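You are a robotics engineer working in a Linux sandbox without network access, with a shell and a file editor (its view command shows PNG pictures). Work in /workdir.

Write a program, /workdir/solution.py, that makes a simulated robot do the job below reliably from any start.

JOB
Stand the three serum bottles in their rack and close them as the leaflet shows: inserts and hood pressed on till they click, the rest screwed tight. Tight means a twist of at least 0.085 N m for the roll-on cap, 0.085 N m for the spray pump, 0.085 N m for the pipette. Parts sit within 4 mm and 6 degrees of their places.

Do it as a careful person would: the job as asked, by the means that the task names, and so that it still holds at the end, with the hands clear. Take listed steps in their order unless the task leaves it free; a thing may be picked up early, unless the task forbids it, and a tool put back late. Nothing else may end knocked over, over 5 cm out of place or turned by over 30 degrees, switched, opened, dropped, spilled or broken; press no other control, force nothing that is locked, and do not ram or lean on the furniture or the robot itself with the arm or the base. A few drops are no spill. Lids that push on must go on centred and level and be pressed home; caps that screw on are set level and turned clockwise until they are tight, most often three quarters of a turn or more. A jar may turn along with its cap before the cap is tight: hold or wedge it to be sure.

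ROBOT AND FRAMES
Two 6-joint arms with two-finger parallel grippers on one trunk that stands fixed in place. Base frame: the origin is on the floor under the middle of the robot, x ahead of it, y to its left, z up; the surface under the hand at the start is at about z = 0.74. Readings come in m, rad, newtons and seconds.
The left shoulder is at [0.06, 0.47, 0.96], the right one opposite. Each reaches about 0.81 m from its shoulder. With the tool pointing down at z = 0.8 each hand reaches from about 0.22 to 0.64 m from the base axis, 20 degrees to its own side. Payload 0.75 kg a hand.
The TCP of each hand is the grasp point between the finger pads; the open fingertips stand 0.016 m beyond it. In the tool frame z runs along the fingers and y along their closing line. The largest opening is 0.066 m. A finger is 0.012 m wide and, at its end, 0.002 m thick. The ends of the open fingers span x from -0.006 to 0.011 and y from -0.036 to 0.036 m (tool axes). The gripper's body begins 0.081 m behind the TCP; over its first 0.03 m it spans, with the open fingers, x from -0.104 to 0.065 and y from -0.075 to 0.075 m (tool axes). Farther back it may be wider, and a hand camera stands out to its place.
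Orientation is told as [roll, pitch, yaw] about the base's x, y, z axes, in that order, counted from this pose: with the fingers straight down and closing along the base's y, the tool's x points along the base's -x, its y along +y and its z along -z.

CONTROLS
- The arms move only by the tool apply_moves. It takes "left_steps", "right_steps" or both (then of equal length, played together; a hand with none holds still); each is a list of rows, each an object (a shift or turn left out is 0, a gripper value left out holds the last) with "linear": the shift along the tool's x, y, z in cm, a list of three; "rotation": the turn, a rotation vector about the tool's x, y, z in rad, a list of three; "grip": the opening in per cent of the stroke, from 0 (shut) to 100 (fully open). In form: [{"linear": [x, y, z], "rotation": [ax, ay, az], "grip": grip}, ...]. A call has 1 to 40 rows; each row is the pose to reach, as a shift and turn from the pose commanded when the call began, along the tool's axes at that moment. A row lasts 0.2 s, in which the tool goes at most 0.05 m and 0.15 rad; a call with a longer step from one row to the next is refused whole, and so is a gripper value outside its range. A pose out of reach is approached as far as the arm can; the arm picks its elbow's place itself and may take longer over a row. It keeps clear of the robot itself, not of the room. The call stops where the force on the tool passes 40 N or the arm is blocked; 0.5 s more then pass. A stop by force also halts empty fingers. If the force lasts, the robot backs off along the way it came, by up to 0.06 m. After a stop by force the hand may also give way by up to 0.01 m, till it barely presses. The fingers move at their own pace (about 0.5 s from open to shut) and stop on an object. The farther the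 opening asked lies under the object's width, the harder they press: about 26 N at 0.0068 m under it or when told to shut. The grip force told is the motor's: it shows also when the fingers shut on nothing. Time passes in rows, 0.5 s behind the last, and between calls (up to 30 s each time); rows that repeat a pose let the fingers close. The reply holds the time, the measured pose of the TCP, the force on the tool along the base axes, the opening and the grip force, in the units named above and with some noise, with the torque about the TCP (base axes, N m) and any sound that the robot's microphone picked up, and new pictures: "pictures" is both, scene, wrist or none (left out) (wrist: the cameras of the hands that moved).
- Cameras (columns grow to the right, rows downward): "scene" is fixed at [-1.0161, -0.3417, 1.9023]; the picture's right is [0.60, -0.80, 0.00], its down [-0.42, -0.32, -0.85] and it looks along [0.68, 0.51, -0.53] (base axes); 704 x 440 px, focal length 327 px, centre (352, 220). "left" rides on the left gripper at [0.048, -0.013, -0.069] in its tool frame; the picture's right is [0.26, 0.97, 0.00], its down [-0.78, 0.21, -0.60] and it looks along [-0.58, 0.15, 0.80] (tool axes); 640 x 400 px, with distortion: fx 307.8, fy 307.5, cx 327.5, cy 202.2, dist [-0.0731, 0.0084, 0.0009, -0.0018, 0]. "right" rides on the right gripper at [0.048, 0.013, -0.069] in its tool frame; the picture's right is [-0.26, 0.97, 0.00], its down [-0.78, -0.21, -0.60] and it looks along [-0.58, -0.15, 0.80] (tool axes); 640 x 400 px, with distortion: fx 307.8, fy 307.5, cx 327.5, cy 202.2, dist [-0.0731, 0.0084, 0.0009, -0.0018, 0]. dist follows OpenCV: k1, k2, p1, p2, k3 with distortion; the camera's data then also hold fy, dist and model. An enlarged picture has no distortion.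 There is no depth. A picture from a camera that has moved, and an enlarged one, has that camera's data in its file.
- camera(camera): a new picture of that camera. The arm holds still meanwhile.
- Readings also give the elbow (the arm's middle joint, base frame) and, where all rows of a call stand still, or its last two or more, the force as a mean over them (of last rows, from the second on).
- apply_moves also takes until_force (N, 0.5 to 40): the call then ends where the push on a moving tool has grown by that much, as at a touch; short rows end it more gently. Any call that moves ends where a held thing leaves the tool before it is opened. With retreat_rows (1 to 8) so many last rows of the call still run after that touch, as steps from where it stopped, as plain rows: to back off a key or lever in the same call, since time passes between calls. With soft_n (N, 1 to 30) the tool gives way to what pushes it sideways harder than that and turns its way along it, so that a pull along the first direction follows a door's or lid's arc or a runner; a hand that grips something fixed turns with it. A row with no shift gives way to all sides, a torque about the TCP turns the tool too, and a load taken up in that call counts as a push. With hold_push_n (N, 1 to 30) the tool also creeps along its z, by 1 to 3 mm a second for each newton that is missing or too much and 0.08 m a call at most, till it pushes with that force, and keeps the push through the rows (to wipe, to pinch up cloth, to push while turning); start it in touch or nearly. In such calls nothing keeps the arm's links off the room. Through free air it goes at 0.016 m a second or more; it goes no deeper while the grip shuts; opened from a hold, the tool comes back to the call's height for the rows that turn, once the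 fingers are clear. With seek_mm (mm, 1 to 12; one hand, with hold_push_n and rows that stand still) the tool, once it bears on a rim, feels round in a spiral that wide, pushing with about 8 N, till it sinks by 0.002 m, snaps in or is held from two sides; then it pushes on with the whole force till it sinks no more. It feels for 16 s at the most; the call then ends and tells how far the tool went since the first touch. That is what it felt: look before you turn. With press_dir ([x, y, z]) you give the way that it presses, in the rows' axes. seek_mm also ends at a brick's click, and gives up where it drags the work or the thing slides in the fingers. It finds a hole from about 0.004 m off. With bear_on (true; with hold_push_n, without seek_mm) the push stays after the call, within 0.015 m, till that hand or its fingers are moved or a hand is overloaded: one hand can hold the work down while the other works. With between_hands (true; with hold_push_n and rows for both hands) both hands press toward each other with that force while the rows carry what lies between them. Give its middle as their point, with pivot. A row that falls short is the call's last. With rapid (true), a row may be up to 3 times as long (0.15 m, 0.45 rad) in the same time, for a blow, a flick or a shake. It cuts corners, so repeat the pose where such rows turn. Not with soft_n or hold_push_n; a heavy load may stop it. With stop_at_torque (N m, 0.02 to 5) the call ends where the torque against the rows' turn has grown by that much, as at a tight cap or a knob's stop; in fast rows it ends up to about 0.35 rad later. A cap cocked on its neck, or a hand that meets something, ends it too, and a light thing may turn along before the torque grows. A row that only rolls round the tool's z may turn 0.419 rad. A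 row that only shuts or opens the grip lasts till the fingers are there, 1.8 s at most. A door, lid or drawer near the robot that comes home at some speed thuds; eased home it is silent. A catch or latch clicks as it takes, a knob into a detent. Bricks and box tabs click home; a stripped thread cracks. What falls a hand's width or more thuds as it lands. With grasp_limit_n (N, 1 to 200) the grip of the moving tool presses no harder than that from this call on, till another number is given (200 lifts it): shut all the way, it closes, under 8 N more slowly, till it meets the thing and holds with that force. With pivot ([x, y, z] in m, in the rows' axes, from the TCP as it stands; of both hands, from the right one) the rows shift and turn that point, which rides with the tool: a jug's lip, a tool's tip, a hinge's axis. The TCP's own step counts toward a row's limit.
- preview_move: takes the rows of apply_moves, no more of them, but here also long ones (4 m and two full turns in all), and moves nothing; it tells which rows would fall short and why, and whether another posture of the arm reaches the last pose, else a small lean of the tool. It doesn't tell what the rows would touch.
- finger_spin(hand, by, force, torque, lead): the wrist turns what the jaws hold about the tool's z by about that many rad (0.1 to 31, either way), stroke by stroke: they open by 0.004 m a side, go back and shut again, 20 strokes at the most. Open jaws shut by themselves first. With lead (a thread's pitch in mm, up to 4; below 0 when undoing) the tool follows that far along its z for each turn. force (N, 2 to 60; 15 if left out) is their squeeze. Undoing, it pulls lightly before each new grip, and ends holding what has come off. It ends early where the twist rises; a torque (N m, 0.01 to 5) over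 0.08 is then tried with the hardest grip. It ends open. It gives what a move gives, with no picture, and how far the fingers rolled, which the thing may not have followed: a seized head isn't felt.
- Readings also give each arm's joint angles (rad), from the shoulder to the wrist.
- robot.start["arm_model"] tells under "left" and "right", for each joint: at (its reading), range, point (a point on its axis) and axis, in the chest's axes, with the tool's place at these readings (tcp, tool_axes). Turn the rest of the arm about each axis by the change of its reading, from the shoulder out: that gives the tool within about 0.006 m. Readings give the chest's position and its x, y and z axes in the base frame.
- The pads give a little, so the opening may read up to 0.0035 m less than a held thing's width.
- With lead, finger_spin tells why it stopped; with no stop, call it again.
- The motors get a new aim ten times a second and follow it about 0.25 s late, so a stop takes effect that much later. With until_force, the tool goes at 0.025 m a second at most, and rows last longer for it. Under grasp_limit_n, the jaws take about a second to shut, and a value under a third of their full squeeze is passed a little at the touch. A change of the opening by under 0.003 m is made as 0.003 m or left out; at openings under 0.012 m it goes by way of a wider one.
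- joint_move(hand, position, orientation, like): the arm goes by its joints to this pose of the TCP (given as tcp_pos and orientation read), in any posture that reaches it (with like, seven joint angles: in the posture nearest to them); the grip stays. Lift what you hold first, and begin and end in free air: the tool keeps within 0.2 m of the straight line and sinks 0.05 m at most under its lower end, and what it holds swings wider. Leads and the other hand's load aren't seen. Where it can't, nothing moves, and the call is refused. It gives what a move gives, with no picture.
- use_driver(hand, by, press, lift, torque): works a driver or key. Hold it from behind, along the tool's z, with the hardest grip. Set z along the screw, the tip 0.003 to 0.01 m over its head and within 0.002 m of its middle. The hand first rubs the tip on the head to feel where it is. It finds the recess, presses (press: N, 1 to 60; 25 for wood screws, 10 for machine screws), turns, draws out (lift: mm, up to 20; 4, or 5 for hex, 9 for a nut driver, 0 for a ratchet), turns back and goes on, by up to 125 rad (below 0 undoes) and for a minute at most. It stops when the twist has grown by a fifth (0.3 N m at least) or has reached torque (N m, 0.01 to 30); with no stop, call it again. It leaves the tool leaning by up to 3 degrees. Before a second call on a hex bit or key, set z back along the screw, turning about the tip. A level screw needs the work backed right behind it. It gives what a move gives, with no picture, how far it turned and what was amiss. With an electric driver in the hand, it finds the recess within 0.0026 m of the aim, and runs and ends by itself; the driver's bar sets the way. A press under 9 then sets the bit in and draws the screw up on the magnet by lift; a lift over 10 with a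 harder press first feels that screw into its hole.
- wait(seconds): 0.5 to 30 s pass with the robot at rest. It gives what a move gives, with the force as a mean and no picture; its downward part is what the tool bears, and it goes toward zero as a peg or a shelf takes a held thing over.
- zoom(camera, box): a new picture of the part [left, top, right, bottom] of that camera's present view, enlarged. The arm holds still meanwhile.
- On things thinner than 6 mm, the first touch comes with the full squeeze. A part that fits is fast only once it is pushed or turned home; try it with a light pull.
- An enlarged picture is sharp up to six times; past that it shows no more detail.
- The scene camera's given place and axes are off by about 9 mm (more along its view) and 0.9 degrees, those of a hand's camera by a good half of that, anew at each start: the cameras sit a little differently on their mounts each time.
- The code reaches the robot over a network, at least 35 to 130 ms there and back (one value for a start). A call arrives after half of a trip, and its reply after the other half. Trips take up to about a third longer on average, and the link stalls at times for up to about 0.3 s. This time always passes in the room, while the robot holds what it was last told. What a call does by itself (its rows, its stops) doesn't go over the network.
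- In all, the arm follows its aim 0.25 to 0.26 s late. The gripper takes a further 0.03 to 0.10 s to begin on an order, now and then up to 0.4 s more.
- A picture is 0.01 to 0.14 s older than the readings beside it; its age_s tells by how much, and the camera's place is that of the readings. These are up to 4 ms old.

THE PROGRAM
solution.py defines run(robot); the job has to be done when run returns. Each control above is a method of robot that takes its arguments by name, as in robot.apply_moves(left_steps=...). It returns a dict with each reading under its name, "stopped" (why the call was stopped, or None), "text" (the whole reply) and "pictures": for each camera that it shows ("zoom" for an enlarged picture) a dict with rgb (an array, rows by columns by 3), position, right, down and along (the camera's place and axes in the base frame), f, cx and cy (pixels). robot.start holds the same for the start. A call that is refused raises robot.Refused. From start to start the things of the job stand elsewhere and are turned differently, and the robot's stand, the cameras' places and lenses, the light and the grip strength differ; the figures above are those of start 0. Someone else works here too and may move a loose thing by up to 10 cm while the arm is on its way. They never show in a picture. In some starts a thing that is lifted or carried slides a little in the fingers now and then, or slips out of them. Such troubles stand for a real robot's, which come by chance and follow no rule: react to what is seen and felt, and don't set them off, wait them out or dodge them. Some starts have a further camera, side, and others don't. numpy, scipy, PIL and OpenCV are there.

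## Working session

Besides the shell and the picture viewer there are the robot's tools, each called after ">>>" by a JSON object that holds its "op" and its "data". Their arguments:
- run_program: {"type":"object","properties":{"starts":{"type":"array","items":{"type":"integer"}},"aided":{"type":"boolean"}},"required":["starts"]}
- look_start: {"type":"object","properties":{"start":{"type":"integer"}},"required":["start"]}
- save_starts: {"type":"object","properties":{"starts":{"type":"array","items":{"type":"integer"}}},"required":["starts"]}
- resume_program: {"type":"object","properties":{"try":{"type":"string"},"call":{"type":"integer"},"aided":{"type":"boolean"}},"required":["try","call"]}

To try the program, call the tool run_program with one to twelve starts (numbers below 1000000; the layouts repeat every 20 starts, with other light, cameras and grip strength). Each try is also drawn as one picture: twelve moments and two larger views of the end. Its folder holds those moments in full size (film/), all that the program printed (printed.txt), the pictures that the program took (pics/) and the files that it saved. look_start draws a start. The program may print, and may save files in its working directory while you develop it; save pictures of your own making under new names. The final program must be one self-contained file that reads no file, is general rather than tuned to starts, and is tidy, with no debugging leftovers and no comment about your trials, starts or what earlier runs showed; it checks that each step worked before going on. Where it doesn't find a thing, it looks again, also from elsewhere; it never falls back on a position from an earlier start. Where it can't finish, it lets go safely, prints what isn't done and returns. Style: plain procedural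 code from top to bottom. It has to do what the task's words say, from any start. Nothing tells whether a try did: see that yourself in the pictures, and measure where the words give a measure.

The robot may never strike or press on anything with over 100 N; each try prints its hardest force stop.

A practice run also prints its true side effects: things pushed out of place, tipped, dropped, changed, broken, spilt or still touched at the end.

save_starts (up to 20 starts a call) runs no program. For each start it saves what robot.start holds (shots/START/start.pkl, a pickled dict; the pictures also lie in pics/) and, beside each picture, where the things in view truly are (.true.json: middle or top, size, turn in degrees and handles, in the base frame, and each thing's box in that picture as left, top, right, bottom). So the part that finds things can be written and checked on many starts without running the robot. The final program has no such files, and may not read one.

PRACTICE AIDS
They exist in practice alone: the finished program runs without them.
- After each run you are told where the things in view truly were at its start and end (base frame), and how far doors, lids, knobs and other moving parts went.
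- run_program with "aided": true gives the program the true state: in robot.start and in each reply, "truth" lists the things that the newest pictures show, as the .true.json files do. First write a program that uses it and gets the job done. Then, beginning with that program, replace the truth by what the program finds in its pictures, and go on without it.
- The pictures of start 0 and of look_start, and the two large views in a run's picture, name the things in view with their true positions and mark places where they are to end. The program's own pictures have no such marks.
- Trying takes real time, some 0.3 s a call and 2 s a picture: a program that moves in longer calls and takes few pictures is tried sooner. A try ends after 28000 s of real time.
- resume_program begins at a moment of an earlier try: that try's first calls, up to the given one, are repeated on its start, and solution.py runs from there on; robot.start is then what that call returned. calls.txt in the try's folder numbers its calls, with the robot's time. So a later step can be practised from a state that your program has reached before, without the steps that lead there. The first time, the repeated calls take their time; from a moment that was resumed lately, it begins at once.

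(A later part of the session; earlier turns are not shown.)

```bash
cd /workdir; wc -l src/*.py; cat build.py
```

```text
ctx5: run 030: start 3 whole job OK (25 min real, 1004 calls). Bottles catch 18.4 mm above home when >0.6 off centre (invisible step) -> must get below 14 before letting go.
  315 src/a_core.py
  427 src/b_vision.py
  257 src/c_motion.py
   96 src/d_calibrate.py
  218 src/e_find.py
  205 src/f_handle.py
  311 src/g_steps.py
  191 src/h_close.py
 2020 total
import sys,glob
parts=[open(f).read() for f in sorted(glob.glob('/workdir/src/[a-y]_*.py'))]
src=''.join(parts)
for f in sys.argv[1:]: src+='\n\n'+open('/workdir/dev/'+f).read()
open('/workdir/solution.py','w').write(src)
```

```bash
cd /workdir; cat src/a_core.py src/b_vision.py
```

```text
"""Stands three serum bottles in their rack and closes them as the leaflet shows.

The arms are first calibrated on the rack. Every thing is then found and
measured by fitting its model to the hand cameras' pictures, and every step is
checked by eye or by feel before the next one begins.
"""
import cv2
import numpy as np
from scipy import ndimage
from scipy.optimize import least_squares
from scipy.spatial.transform import Rotation

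MM = 0.001
UP = np.array([0.0, 0.0, 1.0])
HANDS = ('right', 'left')
SIDE = {'right': 1, 'left': -1}
TOOL_DOWN = np.diag([-1.0, 1.0, -1.0])
UPPER_ARM = np.array([0.06, 0.0, 0.3])
FOREARM = 0.3
WRIST_TO_TCP = 0.1997
STROKE = 0.066
JOINT_LOW = np.array([-3.0, -1.75, 0.3, -2.9, -1.75, -3.03])
JOINT_HIGH = np.array([3.0, 1.21, 2.9, 2.9, 2.12, 3.03])
STIFFNESS = np.array([43.0, 265.0, 227.0, 10.4, 37.0, 10.4])   # N m per rad

LINK = {}    # the robot, its latest readings and what it has heard
ARM = {}     # per hand: command, friction and calibration
WORLD = {}   # the table's height and the map of what stands on it
THINGS = {}  # name -> pose (4 x 4) of the things that lie or stand somewhere


class Trouble(Exception):
    """A step has not gone as it should."""


# ---------------------------------------------------------------- geometry

def unit(v):
    return v / np.maximum(np.linalg.norm(v, axis=-1, keepdims=True), 1e-12)


def rot(vector):
    return cv2.Rodrigues(np.asarray(vector, float))[0]


def rotvec(matrix):
    return Rotation.from_matrix(matrix).as_rotvec()


def rot_y(a):
    c, s = np.cos(a), np.sin(a)
    return np.array([[c, 0, s], [0, 1, 0], [-s, 0, c]])


def rot_z(a):
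    c, s = np.cos(a), np.sin(a)
    return np.array([[c, -s, 0], [s, c, 0], [0, 0, 1]])


def frame(turn=np.eye(3), place=(0, 0, 0)):
    pose = np.eye(4)
    pose[:3, :3], pose[:3, 3] = turn, place
    return pose


def inverse(pose):
    return frame(pose[:3, :3].T, -pose[:3, :3].T @ pose[:3, 3])


def carry(pose, points):
    return np.asarray(points) @ pose[:3, :3].T + pose[:3, 3]


def shifted(pose, shift):
    return frame(pose[:3, :3], pose[:3, 3] + shift)


def nudged(pose, step):
    """The pose after a shift and a turn about its own origin, both in the outer axes."""
    return frame(rot(step[3:]) @ pose[:3, :3], pose[:3, 3] + step[:3])


def gap(goal, pose):
    """The step that takes pose to goal."""
    return np.r_[goal[:3, 3] - pose[:3, 3], rotvec(goal[:3, :3] @ pose[:3, :3].T)]


def angle(a, b):
    return np.arctan2(np.linalg.norm(np.cross(a, b)), np.dot(a, b))


def heading(vector):
    return np.arctan2(vector[1], vector[0])


def turn_onto(a, b):
    """The least turn that takes direction a to direction b."""
    return rot(unit(np.cross(a, b)) * angle(a, b))


# -------------------------------------------------------------- kinematics

def chain(hand, q):
    """The elbow, the wrist and the tool's pose at these joint angles."""
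    waist = rot_z(q[0])
    fore = waist @ rot_y(q[1] + q[2])
    turn = fore @ rot_z(q[3]) @ rot_y(q[4]) @ rot_z(q[5])
    elbow = ARM[hand]['shoulder'] + waist @ rot_y(q[1]) @ UPPER_ARM
    wrist = elbow + fore[:, 2] * FOREARM
    return elbow, wrist, frame(turn, wrist + turn[:, 2] * WRIST_TO_TCP)


def forward(hand, q):
    return chain(hand, q)[2]


def jacobian(hand, q):
    elbow, wrist, tool = chain(hand, q)
    side = rot_z(q[0])[:, 1]
    fore = rot_z(q[0]) @ rot_y(q[1] + q[2]) @ rot_z(q[3])
    axes = np.array([UP, side, side, fore[:, 2], fore[:, 1], tool[:3, 2]])
    points = np.array([ARM[hand]['shoulder']] * 2 + [elbow] + [wrist] * 3)
    return np.vstack([np.cross(axes, tool[:3, 3] - points).T, axes.T])


def postures(hand, pose):
    """Both wrist postures that give this tool pose, whatever the joints' ranges."""
    w = pose[:3, 3] - pose[:3, 2] * WRIST_TO_TCP - ARM[hand]['shoulder']
    upper, offset = np.linalg.norm(UPPER_ARM), np.arctan2(UPPER_ARM[0], UPPER_ARM[2])
    cosine = (w @ w - upper ** 2 - FOREARM ** 2) / (2 * upper * FOREARM)
    if abs(cosine) > 1:
        return []
    bend = np.arccos(cosine)
    lean = (np.arctan2(np.hypot(w[0], w[1]), w[2]) - offset
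            - np.arctan2(FOREARM * np.sin(bend), upper + FOREARM * np.cos(bend)))
    m = (rot_z(heading(w)) @ rot_y(lean + bend + offset)).T @ pose[:3, :3]
    return [np.array([heading(w), lean, bend + offset, np.arctan2(s * m[1, 2], s * m[0, 2]),
                      s * np.arccos(np.clip(m[2, 2], -1, 1)), np.arctan2(s * m[2, 1], -s * m[2, 0])])
            for s in (1, -1)]


def in_range(q):
    return bool(np.all(q > JOINT_LOW) and np.all(q < JOINT_HIGH))


def solve(hand, pose, like):
    """The joint readings, nearest to like, at which the tool truly has this pose."""
    options = [q - ARM[hand]['offset'] for q in postures(hand, pose)]
    return min(options, key=lambda q: np.abs(q - like).sum()) if options else None


def true_tool(hand, q=None):
    return forward(hand, (ARM[hand]['q'] if q is None else q) + ARM[hand]['offset'])


def true_camera(hand, q=None):
    return true_tool(hand, q) @ ARM[hand]['mount']


def drawn_mount(hand):
    """The hand camera's pose in the tool frame, as the robot's data sheet gives it."""
    s = SIDE[hand]
    u, _, v = np.linalg.svd([[-0.256 * s, -0.7758, -0.5767], [0.9667, -0.2054 * s, -0.1527 * s],
                             [0.0, -0.5966, 0.8025]])
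    return frame(u @ v, (0.048, 0.0128 * s, -0.0695))


# ---------------------------------------------------------------- the robot

def take_readings(reply):
    LINK['reply'] = reply
    for hand in HANDS:
        arm, s = ARM[hand], SIDE[hand]
        q = np.array(reply[hand + '_joint angles'])[[0, 1, 3, 4, 5, 6]] * [s, 1, 1, s, 1, s]
        turn = Rotation.from_euler('xyz', reply[hand + '_orientation']).as_matrix() @ TOOL_DOWN
        weights = np.array([1, 1, 1, 0.2, 0.2, 0.2]) / 0.0001
        jac = jacobian(hand, q) * weights[:, None]
        miss = gap(frame(turn, reply[hand + '_tcp_pos']), forward(hand, q)) * weights
        arm['q'] = q + np.linalg.solve(jac.T @ jac + np.eye(6) / 0.001 ** 2, jac.T @ miss)
        arm['width'] = reply[hand + '_grip_width']
        arm['force'] = np.array(reply.get(hand + '_mean force', reply[hand + '_ft_force']))  # debug


def call(name, **arguments):
    try:
        reply = getattr(LINK['robot'], name)(**arguments)
    except LINK['robot'].Refused as refusal:
        raise Trouble('the robot refused %s: %s' % (name, refusal))
    if 'right_tcp_pos' in reply:
        take_readings(reply)
    LINK['heard'] += ' ' + str(reply.get('heard') or '')
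    return reply


def connect(robot):
    for store in (LINK, ARM, WORLD, THINGS):
        store.clear()
    LINK.update(robot=robot, heard='')
    WORLD.update(table=0.74, placed=[], fast=set(), last_seen={}, chance=np.random.default_rng(1),
                 heights=np.full(MAP_SIZE[::-1], 0.24, np.float32),
                 empty=np.zeros((len(MAP_LEVELS), *MAP_SIZE[::-1]), np.uint8))
    for hand in HANDS:
        shoulder = np.add(robot.start['chest position'], robot.start['arm_model'][hand]['point'][1])
        ARM[hand] = dict(shoulder=shoulder, offset=np.zeros(6), mount=drawn_mount(hand), command=None,
                         sag=np.array([0, -12, -8, 0, 0, 0]) * 0.001,
                         drag=np.array([3, 13, 7, 2.5, 2.5, 3]) * 0.001,
                         doubt=np.tile(np.diag([0.006, 0.002]) ** 2, (6, 1, 1)),
                         finger_margin=0.1, held=None)
    take_readings(robot.start)


def anchor(hand):
    """Makes the arm's command known again, by ordering the pose that it stands in."""
    arm, s = ARM[hand], SIDE[hand]
    q = arm['q'] + arm['sag']
    pose = forward(hand, q)
    like = np.insert(q * [s, 1, 1, s, 1, s], 2, 0)
    call('joint_move', hand=hand, position=pose[:3, 3].tolist(), like=like.tolist(),
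         orientation=Rotation.from_matrix(pose[:3, :3] @ TOOL_DOWN).as_euler('xyz').tolist())
    arm['command'] = q


def play(hand, commands, opening=None, **options):
    """Sends joint commands as rows, and returns the last reply."""
    arm, short = ARM[hand], []
    for a, b in zip([arm['command']] + commands, commands):
        step = gap(forward(hand, b), forward(hand, a))
        count = 1 + int(max(np.linalg.norm(step[:3]) / 0.042, np.linalg.norm(step[3:]) / 0.135))
        short += [a + (b - a) * k / count for k in range(1, count + 1)]
    for first in range(0, len(short), 40):
        batch = short[first:first + 40]
        back = inverse(forward(hand, arm['command']))
        steps = [back @ forward(hand, q) for q in batch]
        rows = [{'linear': (s[:3, 3] * 100).tolist(), 'rotation': rotvec(s[:3, :3]).tolist()} for s in steps]
        if opening is not None:
            rows[0]['grip'] = float(np.clip(opening / STROKE * 100, 0, 100))
        reply = call('apply_moves', **{hand + '_steps': rows}, **options)
        arm['command'] = arm['q'].copy() if reply['stopped'] else batch[-1]
        if arm['held'] and arm['width'] < arm['held_width'] - 5 * MM:
            name, arm['held'] = arm['held'], None
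            WORLD['last_seen'][name] = true_tool(hand)[:2, 3]
            raise Trouble('the %s has slipped out of the fingers' % name)
        if reply['stopped']:
            note('stopped', reply['stopped'])
            break
        if 'out of reach' in reply['text']:
            anchor(hand)
            raise Trouble('the %s arm could not go where it was sent' % hand)
    return reply


def learn_friction(hand, goal, way, moved):
    """Updates how far each joint sags and trails, from where it has come to rest."""
    arm = ARM[hand]
    for j in range(6):
        doubt = arm['doubt'][j]
        doubt[0, 0] += (0.02 * np.abs(moved[1:5]).max()) ** 2 + 0.0007 ** 2
        if abs(way[j]) > 0.9:
            h = np.array([1, way[j]])
            gain = doubt @ h / (h @ doubt @ h + 0.003 ** 2)
            miss = np.clip(goal[j] - arm['q'][j], -0.02, 0.02)
            arm['sag'][j] += gain[0] * miss
            arm['drag'][j] = np.clip(arm['drag'][j] + gain[1] * miss, 0.001, 0.025)
            arm['doubt'][j] = doubt - np.outer(gain, h @ doubt)


def follow(hand, path, push=None, aside=0, **options):
    """Moves along joint readings, leading each joint by its sag and its friction.

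    With push the tool is in touch, and the joints are led further to bear down with that force.
    aside is a further force, as a vector.
    """
    arm = ARM[hand]
    begin, way, commands = arm['q'], np.zeros(6), []
    lead = arm['sag'] + (aside - UP * (push or 0)) @ jacobian(hand, begin)[:3] / STIFFNESS
    for before, q in zip([begin] + list(path), path):
        way = np.clip(way + (q - before) / 0.0015, -1, 1)
        commands.append(q + lead + arm['drag'] * way)
    reply = play(hand, commands + [commands[-1], path[-1] + lead], **options)
    if push is None and not reply['stopped']:
        learn_friction(hand, path[-1], way, path[-1] - begin)
    return reply


def joint_path(hand, start, goal, pace=1.0):
    """A straight way in the joints that begins and ends gently."""
    count = 1
    while True:
        shares = (1 - np.cos(np.linspace(0, np.pi, count + 1))) / 2
        path = [start + (goal - start) * u for u in shares]
        poses = [forward(hand, q) for q in path]
        steps = np.array([gap(b, a) for a, b in zip(poses, poses[1:])])
        excess = max(np.linalg.norm(steps[:, :3], axis=1).max() / 0.03,
                     np.linalg.norm(steps[:, 3:], axis=1).max() / 0.11) / pace
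        if excess <= 1:
            return path[1:]
        count = max(count + 1, int(count * excess))


def line_path(hand, start, goal, step=0.008):
    """A straight way of the tool from these joint readings to a true pose, or None."""
    pose = true_tool(hand, start)
    whole = gap(goal, pose)
    count = int(max(np.linalg.norm(whole[:3]) / step, np.linalg.norm(whole[3:]) / 0.06)) + 1
    path = [start]
    for k in range(1, count + 1):
        q = solve(hand, nudged(pose, whole * k / count), path[-1])
        if q is None or np.abs(q - path[-1]).max() > 0.3:
            return None
        path.append(q)
    return path[1:]


def set_fingers(hand, opening, **options):
    return play(hand, [ARM[hand]['command']] * 3, opening, **options)


# ------------------------------------------------------------------ shapes

def loft(rings, bore=(), creases=(), glass=0, stretch=0):
    """A solid given by rings (height, half width[, corner radius]) in mm, from the bottom up.

    bore lists further circles (height, radius, facing) that show from above or below, and creases
    the rings whose whole edge shows. Up to the height glass it is clear; stretch lengthens it along x.
    """
    rings = np.array([(r[0], r[1], r[-1]) for r in rings], float) * MM
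    around = (np.arange(48) + 0.5) * 2 * np.pi / 48
    spokes = np.c_[np.cos(around), np.sin(around)]
    mesh = np.array([np.c_[spokes * corner + np.sign(spokes) * (half - corner + np.array([stretch * MM, 0])),
                           np.full(48, z)] for z, half, corner in rings])
    after = np.roll(mesh, -1, axis=1)
    normals = unit(np.cross(after[1:] - mesh[:-1], mesh[1:] - after[:-1]))
    return dict(rings=rings, mesh=mesh, normals=normals, creases=creases, glass=glass * MM, stretch=stretch * MM,
                height=rings[-1, 0], radius=rings[:, 1].max(), middle=UP * (rings[-1, 0] + glass * MM) / 2,
                bore=np.array(bore, float).reshape(-1, 3) * [MM, MM, 1])


def depth_in(shape, points):
    """How far these points, given in the shape's frame, lie inside it."""
    z, half, corner = shape['rings'].T
    z = z + np.arange(len(z)) * 1e-9
    half, corner = np.interp(points[..., 2], z, half), np.interp(points[..., 2], z, corner)
    a, b = np.abs(points[..., 0]) - half - shape['stretch'] + corner, np.abs(points[..., 1]) - half + corner
    sideways = corner - np.hypot(np.maximum(a, 0), np.maximum(b, 0)) - np.minimum(np.maximum(a, b), 0)
    return np.minimum(sideways, np.minimum(points[..., 2] - z[0], z[-1] - points[..., 2]))


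def hidden_by(shape, eye, points):
    """Which points the shape hides from the eye; all in the shape's frame."""
    along = np.r_[0.4, 0.8, 1.4, 2.2, np.arange(3, 30, 1.5), np.arange(30, 110, 3)] * MM
    rays = points[:, None] + unit(eye - points)[:, None] * along[:, None]
    return (depth_in(shape, rays) > 0.15 * MM).any(axis=1)


def shape_edges(shape, eye):
    """Points on the edges that show from the eye, and the edges' directions there."""
    mesh = shape['mesh']
    after = np.roll(mesh, -1, axis=1)
    facing = np.sum(shape['normals'] * (eye - mesh[:-1]), axis=2) > 0
    before = np.roll(facing, 1, axis=1)
    upright = facing != before
    starts, ends = [mesh[:-1][upright]], [mesh[1:][upright]]
    below = np.vstack([np.full(mesh.shape[1], eye[2] < 0), facing])
    above = np.vstack([facing, np.full(mesh.shape[1], eye[2] > shape['height'])])
    level = (above != below) | np.isin(np.arange(len(mesh)), shape['creases'])[:, None] & above
    starts.append(mesh[level])
< truncated lines 367-458 >
...e], axis=2))[:, 1:-1] / 2
    a, b, c = slope[:, :-2], slope[:, 1:-1], slope[:, 2:]
    places = steps[3:-3] + np.clip(0.25 * (a - c) / np.minimum(a - 2 * b + c, -1e-6), -0.5, 0.5)
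    return steps[3:-3], strengths * (b >= a) * (b >= c), places


def nearest_edges(steps, strengths, places):
    """How far along each normal the nearest clear edge lies, and how strong it is."""
    best = (np.minimum(strengths, 0.25) * np.exp(-(steps / steps[-1]) ** 2)).argmax(axis=1)
    return places[np.arange(len(best)), best], strengths[np.arange(len(best)), best]


def pixel_rates(picture, points, normals):
    """How fast each edge moves along its normal as its point moves in the camera's frame."""
    across = normals * picture['lens'][[0, 1], [0, 1]] / points[:, 2:]
    return np.c_[across, -np.sum(across * points[:, :2], axis=1) / points[:, 2]]


# Sections of a finger: z, lowest x, highest x and thickness, in the tool frame.
FINGER = np.array([(-81, -20, 20, 22), (-60, -29, 28, 22), (-45, -24, 29, 22), (-35, -20.5, 20, 21),
                   (-12, -12, 14.2, 14.7), (16, -2.2, 8.6, 2.3)]) * MM
FINGER_LINES = np.array([[(-2.14, 0.09, 14), (-16.28, 4.06, -25)], [(0.5, -0.04, 16), (7.5, -0.04, 15.94)],
                         [(8.71, 2.82, 14), (13.94, 14.15, -12)]]) * MM


def finger_corners(width, side):
    return np.array([[(x, side * (width / 2 + y), z) for x in (low, high) for y in (0, thick)]
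                     for z, low, high, thick in FINGER])


def finger_mask(picture):
    """Per pixel: 0 clear of the fingers, 1 near their outline, 2 well inside it."""
    arm = ARM[picture['hand']]
    if picture.get('finger_margin') != arm['finger_margin']:
        mask = np.zeros(picture['image'].shape[:2], np.uint8)
        for side in (-1, 1):
            pixels = project(picture, carry(inverse(arm['mount']), finger_corners(picture['width'], side)[1:]))
            for pair in zip(pixels, pixels[1:]):
                cv2.fillConvexPoly(mask, cv2.convexHull(np.clip(np.vstack(pair), -2e4, 2e4).astype(np.int32)), 1)
        margin = arm['finger_margin'] * picture['lens'][0, 0]
        outside, inside = (cv2.distanceTransform(m, cv2.DIST_L2, 3) for m in (1 - mask, mask))
        picture.update(fingers=(outside < margin).astype(np.uint8) + (inside > margin), finger_margin=arm['finger_margin'])
    return picture['fingers']


def behind_finger(picture, points):
    """Which points, given in the camera's frame, a finger hides."""
    shares = np.linspace(0.02, 0.105, 44)[:, None] / np.linalg.norm(points, axis=1)
    rays = carry(ARM[picture['hand']]['mount'], points * np.minimum(shares, 1)[..., None])
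    low, high, thick = (np.interp(rays[..., 2], FINGER[:, 0], FINGER[:, k]) for k in (1, 2, 3))
    across = np.abs(rays[..., 1]) - picture['width'] / 2
    return ((rays[..., 2] < FINGER[-1, 0]) & (rays[..., 0] > low) & (rays[..., 0] < high)
            & (across > 0.8 * MM) & (across < thick)).any(axis=0)


def in_view(picture, points, pixels):
    """Which points, given in the camera's frame, show clear of the fingers and the border."""
    height, width = picture['image'].shape[:2]
    inside = (points[:, 2] > 0.02) & (pixels > 6).all(axis=1) & (pixels < (width - 7, height - 7)).all(axis=1)
    cover = value_at(finger_mask(picture), pixels)
    near = (np.linalg.norm(points, axis=1) < 0.105) & (cover == 2)
    if near.any():
        near[near] = ~behind_finger(picture, points[near])
    return inside & ((cover == 0) | near)


def value_at(image, pixels):
    index = np.clip(pixels + 0.5, 0, np.array(image.shape[1::-1]) - 1).astype(int)
    return image[index[..., 1], index[..., 0]]


def finger_edges(width):
    shares = np.linspace(0, 1, 14)[:, None]
    points, runs = [], []
    for side in (-1, 1):
        for a, b in FINGER_LINES:
            points.append((a + (b - a) * shares + [0, width / 2, 0]) * [1, side, 1])
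            runs.append(np.tile(unit(b - a) * [1, side, 1], (len(shares), 1)))
    return np.vstack(points), np.vstack(runs)


# ----------------------------------------------------------------- colours

TABLE, PALE, BLACK, YELLOW, PINK, BROWN, BLUE, OTHER, UNSEEN = range(9)
# log(red / green) and log(blue / green), counted from the table's own colour
HUES = [(TABLE, 0.02, 0.01), (TABLE, -0.05, -0.04), (PALE, 0.18, 0.15), (PALE, 0.2, 0.04), (PALE, 0.08, 0.22),
        (YELLOW, 0.24, -0.36), (YELLOW, 0.3, -0.65), (YELLOW, 0.4, -1.1), (PINK, 0.4, 0.22), (PINK, 0.7, 0.3),
        (BROWN, 0.38, -0.1), (BROWN, 0.62, -0.28), (BLUE, -0.2, 0.36), (BLUE, -0.6, 0.6), (OTHER, -0.26, -0.42),
        (OTHER, 0.05, -0.3)]


def tints(picture):
    logs = np.log(picture['image'] / np.float32(16) + 6)
    return np.dstack([logs[..., 0] - logs[..., 1], logs[..., 2] - logs[..., 1], logs[..., 1]])


def learn_table_colour(hand, pictures):
    """Takes the commonest colour below the hand for the table's."""
    xs, ys = np.meshgrid(np.arange(0.3, 0.58, 0.004), np.arange(-0.5, 0.2, 0.004))
    places = np.c_[xs.ravel(), ys.ravel(), np.full(xs.size, WORLD['table'])]
    found = []
    for picture in pictures:
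        points = carry(inverse(camera_of(picture)), places)
        pixels = project(picture, points)
        found.append(value_at(tints(picture), pixels)[in_view(picture, points, pixels)])
    found = np.vstack(found)
    colour = np.median(found, axis=0)
    for _ in range(5):
        distance = np.linalg.norm((found - colour) * [1, 1, 0.2], axis=1)
        colour = np.median(found[distance <= np.percentile(distance, 50)], axis=0)
    ARM[hand]['table_colour'] = colour.astype(np.float32)


def colours(picture):
    """The colour class of each pixel."""
    if 'colours' not in picture:
        tint = tints(picture) - ARM[picture['hand']]['table_colour']
        some = tint[::6, ::6][(finger_mask(picture)[::6, ::6] == 0) & (tint[::6, ::6, 2] > -0.8)]
        cast = np.zeros(3, np.float32)
        for radius in (0.13, 0.1, 0.07, 0.05):
            alike = some[np.linalg.norm((some - cast)[:, :2], axis=1) < radius]
            cast = np.median(alike, axis=0) if len(alike) > 200 else cast
        tint -= cast
        distances = [(tint[..., 0] - u) ** 2 + (tint[..., 1] - v) ** 2 for _, u, v in HUES]
        labels = np.array([hue[0] for hue in HUES], np.uint8)[np.argmin(distances, axis=0)]
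        labels[(tint[..., 2] < -0.85) & (labels == PALE) | (tint[..., 2] < -1.3) & (labels == TABLE)] = BLACK
        picture['colours'] = labels
    labels = picture['colours'].copy()
    labels[finger_mask(picture) > 0] = UNSEEN
    return labels


def camera_of(picture):
    return true_camera(picture['hand'], picture['q'])


def from_above(picture, image, corner, step, size, outside):
    """The image as it falls on a level plane: rows run along y and columns along x from a corner."""
    to_camera = inverse(camera_of(picture))
    mapping = picture['lens'] @ np.c_[to_camera[:3, :2] * step, carry(to_camera, corner)]
    view = cv2.warpPerspective(image, mapping, size, flags=cv2.INTER_NEAREST | cv2.WARP_INVERSE_MAP,
                               borderValue=outside)
    view[mapping[2, 0] * np.arange(size[0]) + mapping[2, 1] * np.arange(size[1])[:, None] + mapping[2, 2] < 0.02] = outside
    return view


# ------------------------------------------------------------ fitting models

def compare_edges(picture, camera, pose, points, runs, reach, screens):
    """Compares a model's edges with a picture; screens are the (shape, pose) of things in the way.

    Gives the points that show, how their pixels move as they move, and the edges found near them.
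    """
    to_camera = inverse(camera) @ pose
    seen = carry(to_camera, points)
    pixels, normals = edge_normals(picture, seen, runs @ to_camera[:3, :3].T)
    shows = in_view(picture, seen, pixels) if len(points) else np.zeros(0, bool)
    for shape, place in screens:
        if shows.any():
            back = inverse(place)
            shows[shows] = ~screened(shape, carry(back, camera[:3, 3]), carry(back @ pose, points[shows]))
    if shows.sum() < 5:
        return None
    rates = pixel_rates(picture, seen[shows], normals[shows]) @ to_camera[:3, :3]
    return points[shows], rates, edges_along(picture, pixels[shows], normals[shows], reach)


def screened(shape, eye, points):
    """Which points a shape that stands apart hides from the eye; all in the shape's frame."""
    middle = UP * shape['height'] / 2
    radius = np.linalg.norm([shape['radius'] + shape['stretch'], shape['radius'], middle[2]])
    ways, lengths = unit(points - eye), np.linalg.norm(points - eye, axis=1)
    along = ways @ (middle - eye)
    hit = np.linalg.norm(eye + ways * along[:, None] - middle, axis=1) < radius
    along = np.minimum(along[hit, None] + np.arange(-radius, radius, 3 * MM), lengths[hit, None] - 2 * MM)
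    hit[hit] = (depth_in(shape, eye + ways[hit, None] * along[..., None]) > -0.7 * MM).any(axis=1)
    return hit


def boldest_step(sightings, doubts, state):
    """The step, out of many tried, that lays the model on the strongest edges."""
    rates, merits = [], []
    for rate, (steps, strengths, _), _ in sightings:
        merit = ndimage.maximum_filter1d(np.minimum(strengths, 0.12), 1 + 2 * (len(steps) // 24), axis=1)
        merit = cv2.resize(ndimage.gaussian_filter1d(merit, len(steps) / 30, axis=1), (41, len(merit)))
        merits.append(np.pad(merit - merit.mean(axis=1, keepdims=True), ((0, 0), (1, 1)))[::2])
        rates.append(rate[::2, :6] / steps[-1] * 20)
    rates, merits = np.vstack(rates), np.vstack(merits)
    size = np.minimum(doubts[:6], 12 / (np.sqrt(np.mean(rates ** 2, axis=0)) + 1e-9))
    best = np.zeros(6)
    for share in (1, 0.4, 0.15):
        trials = best + np.r_[np.zeros((1, 6)), WORLD['chance'].normal(size=(500, 6))] * size * share
        scores = merits[np.arange(len(merits)), np.clip(trials @ rates.T + 21.5, 0, 42).astype(int)].mean(axis=1)
        best = trials[np.argmax(scores - 0.0005 * np.sum(((state[:6] + trials) / doubts[:6]) ** 2, axis=1))]
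    return np.r_[best, np.zeros(len(state) - 6)]


def closest_step(sightings, doubts, state):
    """The step that lays the model on its nearest edges."""
    rates, misses, weights = [], [], []
    for rate, edges, scale in sightings:
        miss, strength = nearest_edges(*edges)
        noise = max(0.35 * edges[0][-1] - 0.2, 0.15 * MM * scale)
        rates.append(rate / noise)
        misses.append(miss / noise)
        weights.append(np.clip((strength - 0.012) / 0.05, 0, 1) * min(0.5, 60 / len(miss)))
    rates, misses, weights = np.vstack(rates), np.concatenate(misses), np.concatenate(weights)
    step = np.zeros(len(state))
    for _ in range(6):
        trust = weights / (1 + ((misses - rates @ step) / 2) ** 2) ** 2
        step = np.linalg.solve(rates.T @ (rates * trust[:, None]) + np.diag(doubts ** -2),
                               rates.T @ (trust * misses) - state / doubts ** 2)
    return step


def fit_pose(views, edges_of, pose, spread, centre, bold=(), close=(2, 1.4, 1, 0.7, 0.6), slack=0.5, screens=()):
    """Fits a model's pose to the edges in these (picture, camera pose) views.

    spread tells how far the pose may be off along and about its own axes through centre. bold and
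    close tell how far the edges are sought in each round, and slack how far a camera may be off (mm).
    Gives the pose and the share of its edges that were met.
    """
    doubts = np.r_[spread, np.full(3 * len(views), slack * MM)] + 1e-7
    state = np.zeros(len(doubts))
    for reach, stepper in [(r, boldest_step) for r in bold] + [(r, closest_step) for r in close]:
        sightings = []
        for k, (picture, camera) in enumerate(views):
            own = slice(6 + 3 * k, 9 + 3 * k)
            camera = shifted(camera, -pose[:3, :3] @ state[own])
            eye = carry(inverse(pose), camera[:3, 3])
            scale = picture['lens'][0, 0] / np.linalg.norm(eye - centre)
            found = compare_edges(picture, camera, pose, *edges_of(eye), np.clip(reach * MM * scale, 2, 60), screens)
            if found:
                points, rate, edges = found
                rates = np.zeros((len(points), len(state)))
                rates[:, :3], rates[:, 3:6], rates[:, own] = rate, np.cross(points - centre, rate), rate
                sightings.append((rates, edges, scale))
        if not sightings:
            return pose, 0.0
        step = stepper(sightings, doubts, state)
        state += step
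        pose = pose @ frame(rot(step[3:6]), step[:3] + centre - rot(step[3:6]) @ centre)
    met = [(strength > 0.025) & (np.abs(miss) < max(0.8, 0.45 * MM * scale))
           for _, edges, scale in sightings for miss, strength in [nearest_edges(*edges)]]
    return pose, sum(m.sum() for m in met) / max(sum(len(m) for m in met), 30)


def rack_edges(eye):
    return RACK_EDGES[:, :3], RACK_EDGES[:, 3:]


def rack_pattern(turn, step):
    """Weights for the pale plate and its three stripes, as seen from above."""
    span = np.arange(-0.12, 0.1201, step)
    xs, ys = np.meshgrid(span, span)
    x, y = xs * np.cos(turn) + ys * np.sin(turn), ys * np.cos(turn) - xs * np.sin(turn)
    beyond = np.maximum(np.abs(x) - RACK_LENGTH / 2, np.abs(y) - RACK_WIDTH / 2)
    stripes = [(np.abs(x - at) < 0.021) & (np.abs(y - STRIPE_Y) < 0.005) for at in POCKET_X.values()]
    pockets = np.any([(np.abs(x - at) < 0.016) & (np.abs(y) < 0.016) for at in POCKET_X.values()], axis=0)
    plate, rim = (beyond < 0) & ~np.any(stripes, axis=0) & ~pockets, (beyond > 0.003) & (beyond < 0.018)
    return [(plate / plate.sum() - 0.8 * rim / rim.sum()).astype(np.float32)] + [
        (0.3 * stripe / stripe.sum()).astype(np.float32) for stripe in stripes]


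def spot_rack(picture, near=None):
    """The rack's pose as this one picture shows it, and the share of its edges that were met."""
    step, top = 0.003, WORLD['table'] + RACK_HEIGHT
    if near is None:
        corner, size, turns = np.array([0.15, -0.65, top]), (220, 330), np.radians(np.arange(0, 360, 6))
    else:
        corner, size = np.array([near[0, 3] - 0.2, near[1, 3] - 0.2, top]), (134, 134)
        turns = heading(near[:3, 0]) + np.radians(np.arange(-15, 16, 3))
    view = from_above(picture, colours(picture), corner, step, size, UNSEEN)
    layers = [(view == colour).astype(np.float32) for colour in (PALE, YELLOW, PINK, BROWN)]
    best = (0, None)
    for turn in turns:
        score = sum(cv2.filter2D(layer, -1, weights, borderType=cv2.BORDER_CONSTANT)
                    for layer, weights in zip(layers, rack_pattern(turn, step)))
        row, column = np.unravel_index(score.argmax(), score.shape)
        if score[row, column] > best[0]:
            best = score[row, column], frame(rot_z(turn), corner + [column * step, row * step, -RACK_HEIGHT])
    if best[0] < 0.5:
        return None, 0
    return fit_pose([(picture, camera_of(picture))], rack_edges, best[1], [0.02, 0.02, 0.03, 0.15, 0.15, 0.1],
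                    UP * RACK_HEIGHT, close=(8, 6, 5, 4, 3, 2, 1.5, 1, 1), slack=0)
```

```bash
cd /workdir; sed -n 1,150p src/b_vision.py
```

```text
# ------------------------------------------------------------------ shapes

def loft(rings, bore=(), creases=(), glass=0, stretch=0):
    """A solid given by rings (height, half width[, corner radius]) in mm, from the bottom up.

    bore lists further circles (height, radius, facing) that show from above or below, and creases
    the rings whose whole edge shows. Up to the height glass it is clear; stretch lengthens it along x.
    """
    rings = np.array([(r[0], r[1], r[-1]) for r in rings], float) * MM
    around = (np.arange(48) + 0.5) * 2 * np.pi / 48
    spokes = np.c_[np.cos(around), np.sin(around)]
    mesh = np.array([np.c_[spokes * corner + np.sign(spokes) * (half - corner + np.array([stretch * MM, 0])),
                           np.full(48, z)] for z, half, corner in rings])
    after = np.roll(mesh, -1, axis=1)
    normals = unit(np.cross(after[1:] - mesh[:-1], mesh[1:] - after[:-1]))
    return dict(rings=rings, mesh=mesh, normals=normals, creases=creases, glass=glass * MM, stretch=stretch * MM,
                height=rings[-1, 0], radius=rings[:, 1].max(), middle=UP * (rings[-1, 0] + glass * MM) / 2,
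                bore=np.array(bore, float).reshape(-1, 3) * [MM, MM, 1])


def depth_in(shape, points):
    """How far these points, given in the shape's frame, lie inside it."""
    z, half, corner = shape['rings'].T
    z = z + np.arange(len(z)) * 1e-9
    half, corner = np.interp(points[..., 2], z, half), np.interp(points[..., 2], z, corner)
    a, b = np.abs(points[..., 0]) - half - shape['stretch'] + corner, np.abs(points[..., 1]) - half + corner
    sideways = corner - np.hypot(np.maximum(a, 0), np.maximum(b, 0)) - np.minimum(np.maximum(a, b), 0)
    return np.minimum(sideways, np.minimum(points[..., 2] - z[0], z[-1] - points[..., 2]))


def hidden_by(shape, eye, points):
    """Which points the shape hides from the eye; all in the shape's frame."""
    along = np.r_[0.4, 0.8, 1.4, 2.2, np.arange(3, 30, 1.5), np.arange(30, 110, 3)] * MM
    rays = points[:, None] + unit(eye - points)[:, None] * along[:, None]
    return (depth_in(shape, rays) > 0.15 * MM).any(axis=1)


def shape_edges(shape, eye):
    """Points on the edges that show from the eye, and the edges' directions there."""
    mesh = shape['mesh']
    after = np.roll(mesh, -1, axis=1)
    facing = np.sum(shape['normals'] * (eye - mesh[:-1]), axis=2) > 0
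    before = np.roll(facing, 1, axis=1)
    upright = facing != before
    starts, ends = [mesh[:-1][upright]], [mesh[1:][upright]]
    below = np.vstack([np.full(mesh.shape[1], eye[2] < 0), facing])
    above = np.vstack([facing, np.full(mesh.shape[1], eye[2] > shape['height'])])
    level = (above != below) | np.isin(np.arange(len(mesh)), shape['creases'])[:, None] & above
    starts.append(mesh[level])
    ends.append(after[level])
    around = np.linspace(0, 2 * np.pi, 49)
    for z, radius, way in shape['bore']:
        if way * unit(eye - z * UP)[2] > 0.25:
            circle = np.c_[radius * np.cos(around), radius * np.sin(around), np.full(49, z)]
            starts.append(circle[:-1])
            ends.append(circle[1:])
    starts, ends = np.vstack(starts), np.vstack(ends)
    counts = np.diff(np.floor(np.cumsum(np.linalg.norm(ends - starts, axis=1)) / (1.1 * MM)).astype(int), prepend=0)
    index = np.repeat(np.arange(len(starts)), counts)
    share = (np.arange(len(index)) - np.repeat(np.cumsum(counts) - counts, counts) + 0.5) / counts[index]
    points = starts[index] + (ends - starts)[index] * share[:, None]
    seen = ~hidden_by(shape, eye, points) & (points[:, 2] >= shape['glass'])
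    return points[seen], unit(ends - starts)[index][seen]


def rectangle(x, y, length, width, spacing):
    corners = np.array([[-1, -1], [1, -1], [1, 1], [-1, 1], [-1, -1]]) * [length / 2, width / 2] + [x, y]
    rows = []
    for a, b in zip(corners, corners[1:]):
        for u in np.linspace(0.12, 0.88, max(2, int(np.linalg.norm(b - a) / spacing))):
            rows.append([*(a + (b - a) * u), RACK_HEIGHT, *unit(b - a), 0])
    return np.array(rows)


RACK_LENGTH, RACK_WIDTH, RACK_HEIGHT = 0.19, 0.076, 0.034
POCKET_WIDTH, POCKET_FLOOR, STRIPE_Y = 0.0332, 0.012, -0.029
POCKET_X = {'lemon': -0.06, 'rose': 0.0, 'turmeric': 0.06}
RACK_EDGES = np.vstack([rectangle(0, 0, RACK_LENGTH, RACK_WIDTH, 0.004)]
                       + [rectangle(x, 0, POCKET_WIDTH, POCKET_WIDTH, 0.003) for x in POCKET_X.values()]
                       + [rectangle(x, STRIPE_Y, 0.046, 0.008, 0.004) for x in POCKET_X.values()])

BOTTLE = loft([(0, 14.2, 1.8), (0.6, 15.4, 3), (2.2, 16, 3.6), (52.8, 16, 3.6), (54.05, 15.67, 3.27), (54.97, 14.75, 2.35),
               (55.3, 13.5, 1.1), (55.3, 9.12), (71.4, 9.12), (72, 8.5)], bore=[(72, 6.2, 1)])
SHAPES = {
    'rack': loft([(0, 38, 0), (34, 38, 0)], stretch=57),
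    'lemon': BOTTLE, 'rose': BOTTLE, 'turmeric': BOTTLE,
    'roller': loft([(0, 5.3), (0.8, 5.95), (8, 5.95), (8, 8.65), (16, 8.65), (19, 6.3), (19, 4.6), (21, 3.6),
                    (22.4, 2.1), (23, 0.3)], creases=(3,)),
    'wiper': loft([(0, 5.3), (0.8, 5.95), (9, 5.95), (9, 8.85), (13, 8.85)], bore=[(13, 6, 1), (0, 3.8, -1)],
                  creases=(4,)),
    'cap': loft([(0, 12.5), (33, 12.5), (34, 11.5)], bore=[(0, 10.2, -1)]),
    'pump': loft([(0, 1.8), (45.5, 1.8), (45.5, 12.55), (63.3, 12.55), (63.9, 12), (63.9, 9.1), (70.7, 9.1),
                  (70.7, 6.9), (84.7, 6.9), (85.5, 6.1)], creases=(2,)),
    'hood': loft([(0, 11.6), (25.3, 11.6), (26.3, 10.6)], bore=[(0, 9.4, -1)], creases=(2,)),
    'pipette': loft([(0, 1.3), (8, 2.8), (46.7, 2.8), (46.7, 12.45), (67.7, 12.45), (68.4, 11.8), (68.4, 5.9),
                     (74.4, 5.9), (78.8, 7.3), (88.6, 7.3), (92.4, 5), (94.1, 1.5)], glass=46.6),
}
BOTTLES = ('lemon', 'rose', 'turmeric')


# ---------------------------------------------------------------- pictures

def develop(hand, raw):
    """A smoothed picture without distortion, with what is needed to measure in it."""
    lens = np.array([[raw['f'], 0, raw['cx']], [0, raw.get('fy', raw['f']), raw['cy']], [0, 0, 1.0]])
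    image = np.ascontiguousarray(raw['rgb']).astype(np.uint16) * 16
    if raw.get('dist') is not None:
        image = cv2.undistort(image, lens, np.array(raw['dist'], float))
    return dict(hand=hand, image=cv2.GaussianBlur(image, (0, 0), 0.8), lens=lens, q=ARM[hand]['q'].copy(),
                width=ARM[hand]['width'])


def project(picture, points):
    """Pixels of points that are given in the camera's frame."""
    lens = picture['lens']
    return points[..., :2] / np.maximum(points[..., 2:], 1e-3) * lens[[0, 1], [0, 1]] + lens[:2, 2]


def sample(image, pixels, outside=0):
    """The image's values at an array (a, b, 2) of pixels."""
    pixels = pixels.astype(np.float32)
    return cv2.remap(image, pixels[..., 0], pixels[..., 1], cv2.INTER_LINEAR,
                     borderMode=cv2.BORDER_CONSTANT, borderValue=(outside,) * 4)


def edge_normals(picture, points, runs):
    pixels = project(picture, points)
    along = unit(project(picture, points + runs * 1e-4) - pixels)
    return pixels, np.c_[-along[:, 1], along[:, 0]]


def edges_along(picture, pixels, normals, reach):
    """Steps along the normals, and at each the strength of an edge there and its exact place."""
    steps = np.arange(-np.ceil(reach) - 1.5, np.ceil(reach) + 1.6, 0.5)
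    along = np.c_[-normals[:, 1], normals[:, 0]]
    profiles = sum(sample(picture['image'], (pixels + k * along)[:, None] + steps[:, None] * normals[:, None])
                   for k in (-1.5, 0, 1.5)) / 48
    slope = np.linalg.norm(profiles[:, 4:] - profiles[:, :-4], axis=2)
    change = np.log(profiles[:, 4:] + 12) - np.log(profiles[:, :-4] + 12)
    light = change.mean(axis=2)
    strengths = np.hypot(light, 2 * np.linalg.norm(change - light[..., None], axis=2))[:, 1:-1] / 2
    a, b, c = slope[:, :-2], slope[:, 1:-1], slope[:, 2:]
    places = steps[3:-3] + np.clip(0.25 * (a - c) / np.minimum(a - 2 * b + c, -1e-6), -0.5, 0.5)
    return steps[3:-3], strengths * (b >= a) * (b >= c), places


def nearest_edges(steps, strengths, places):
    """How far along each normal the nearest clear edge lies, and how strong it is."""
```

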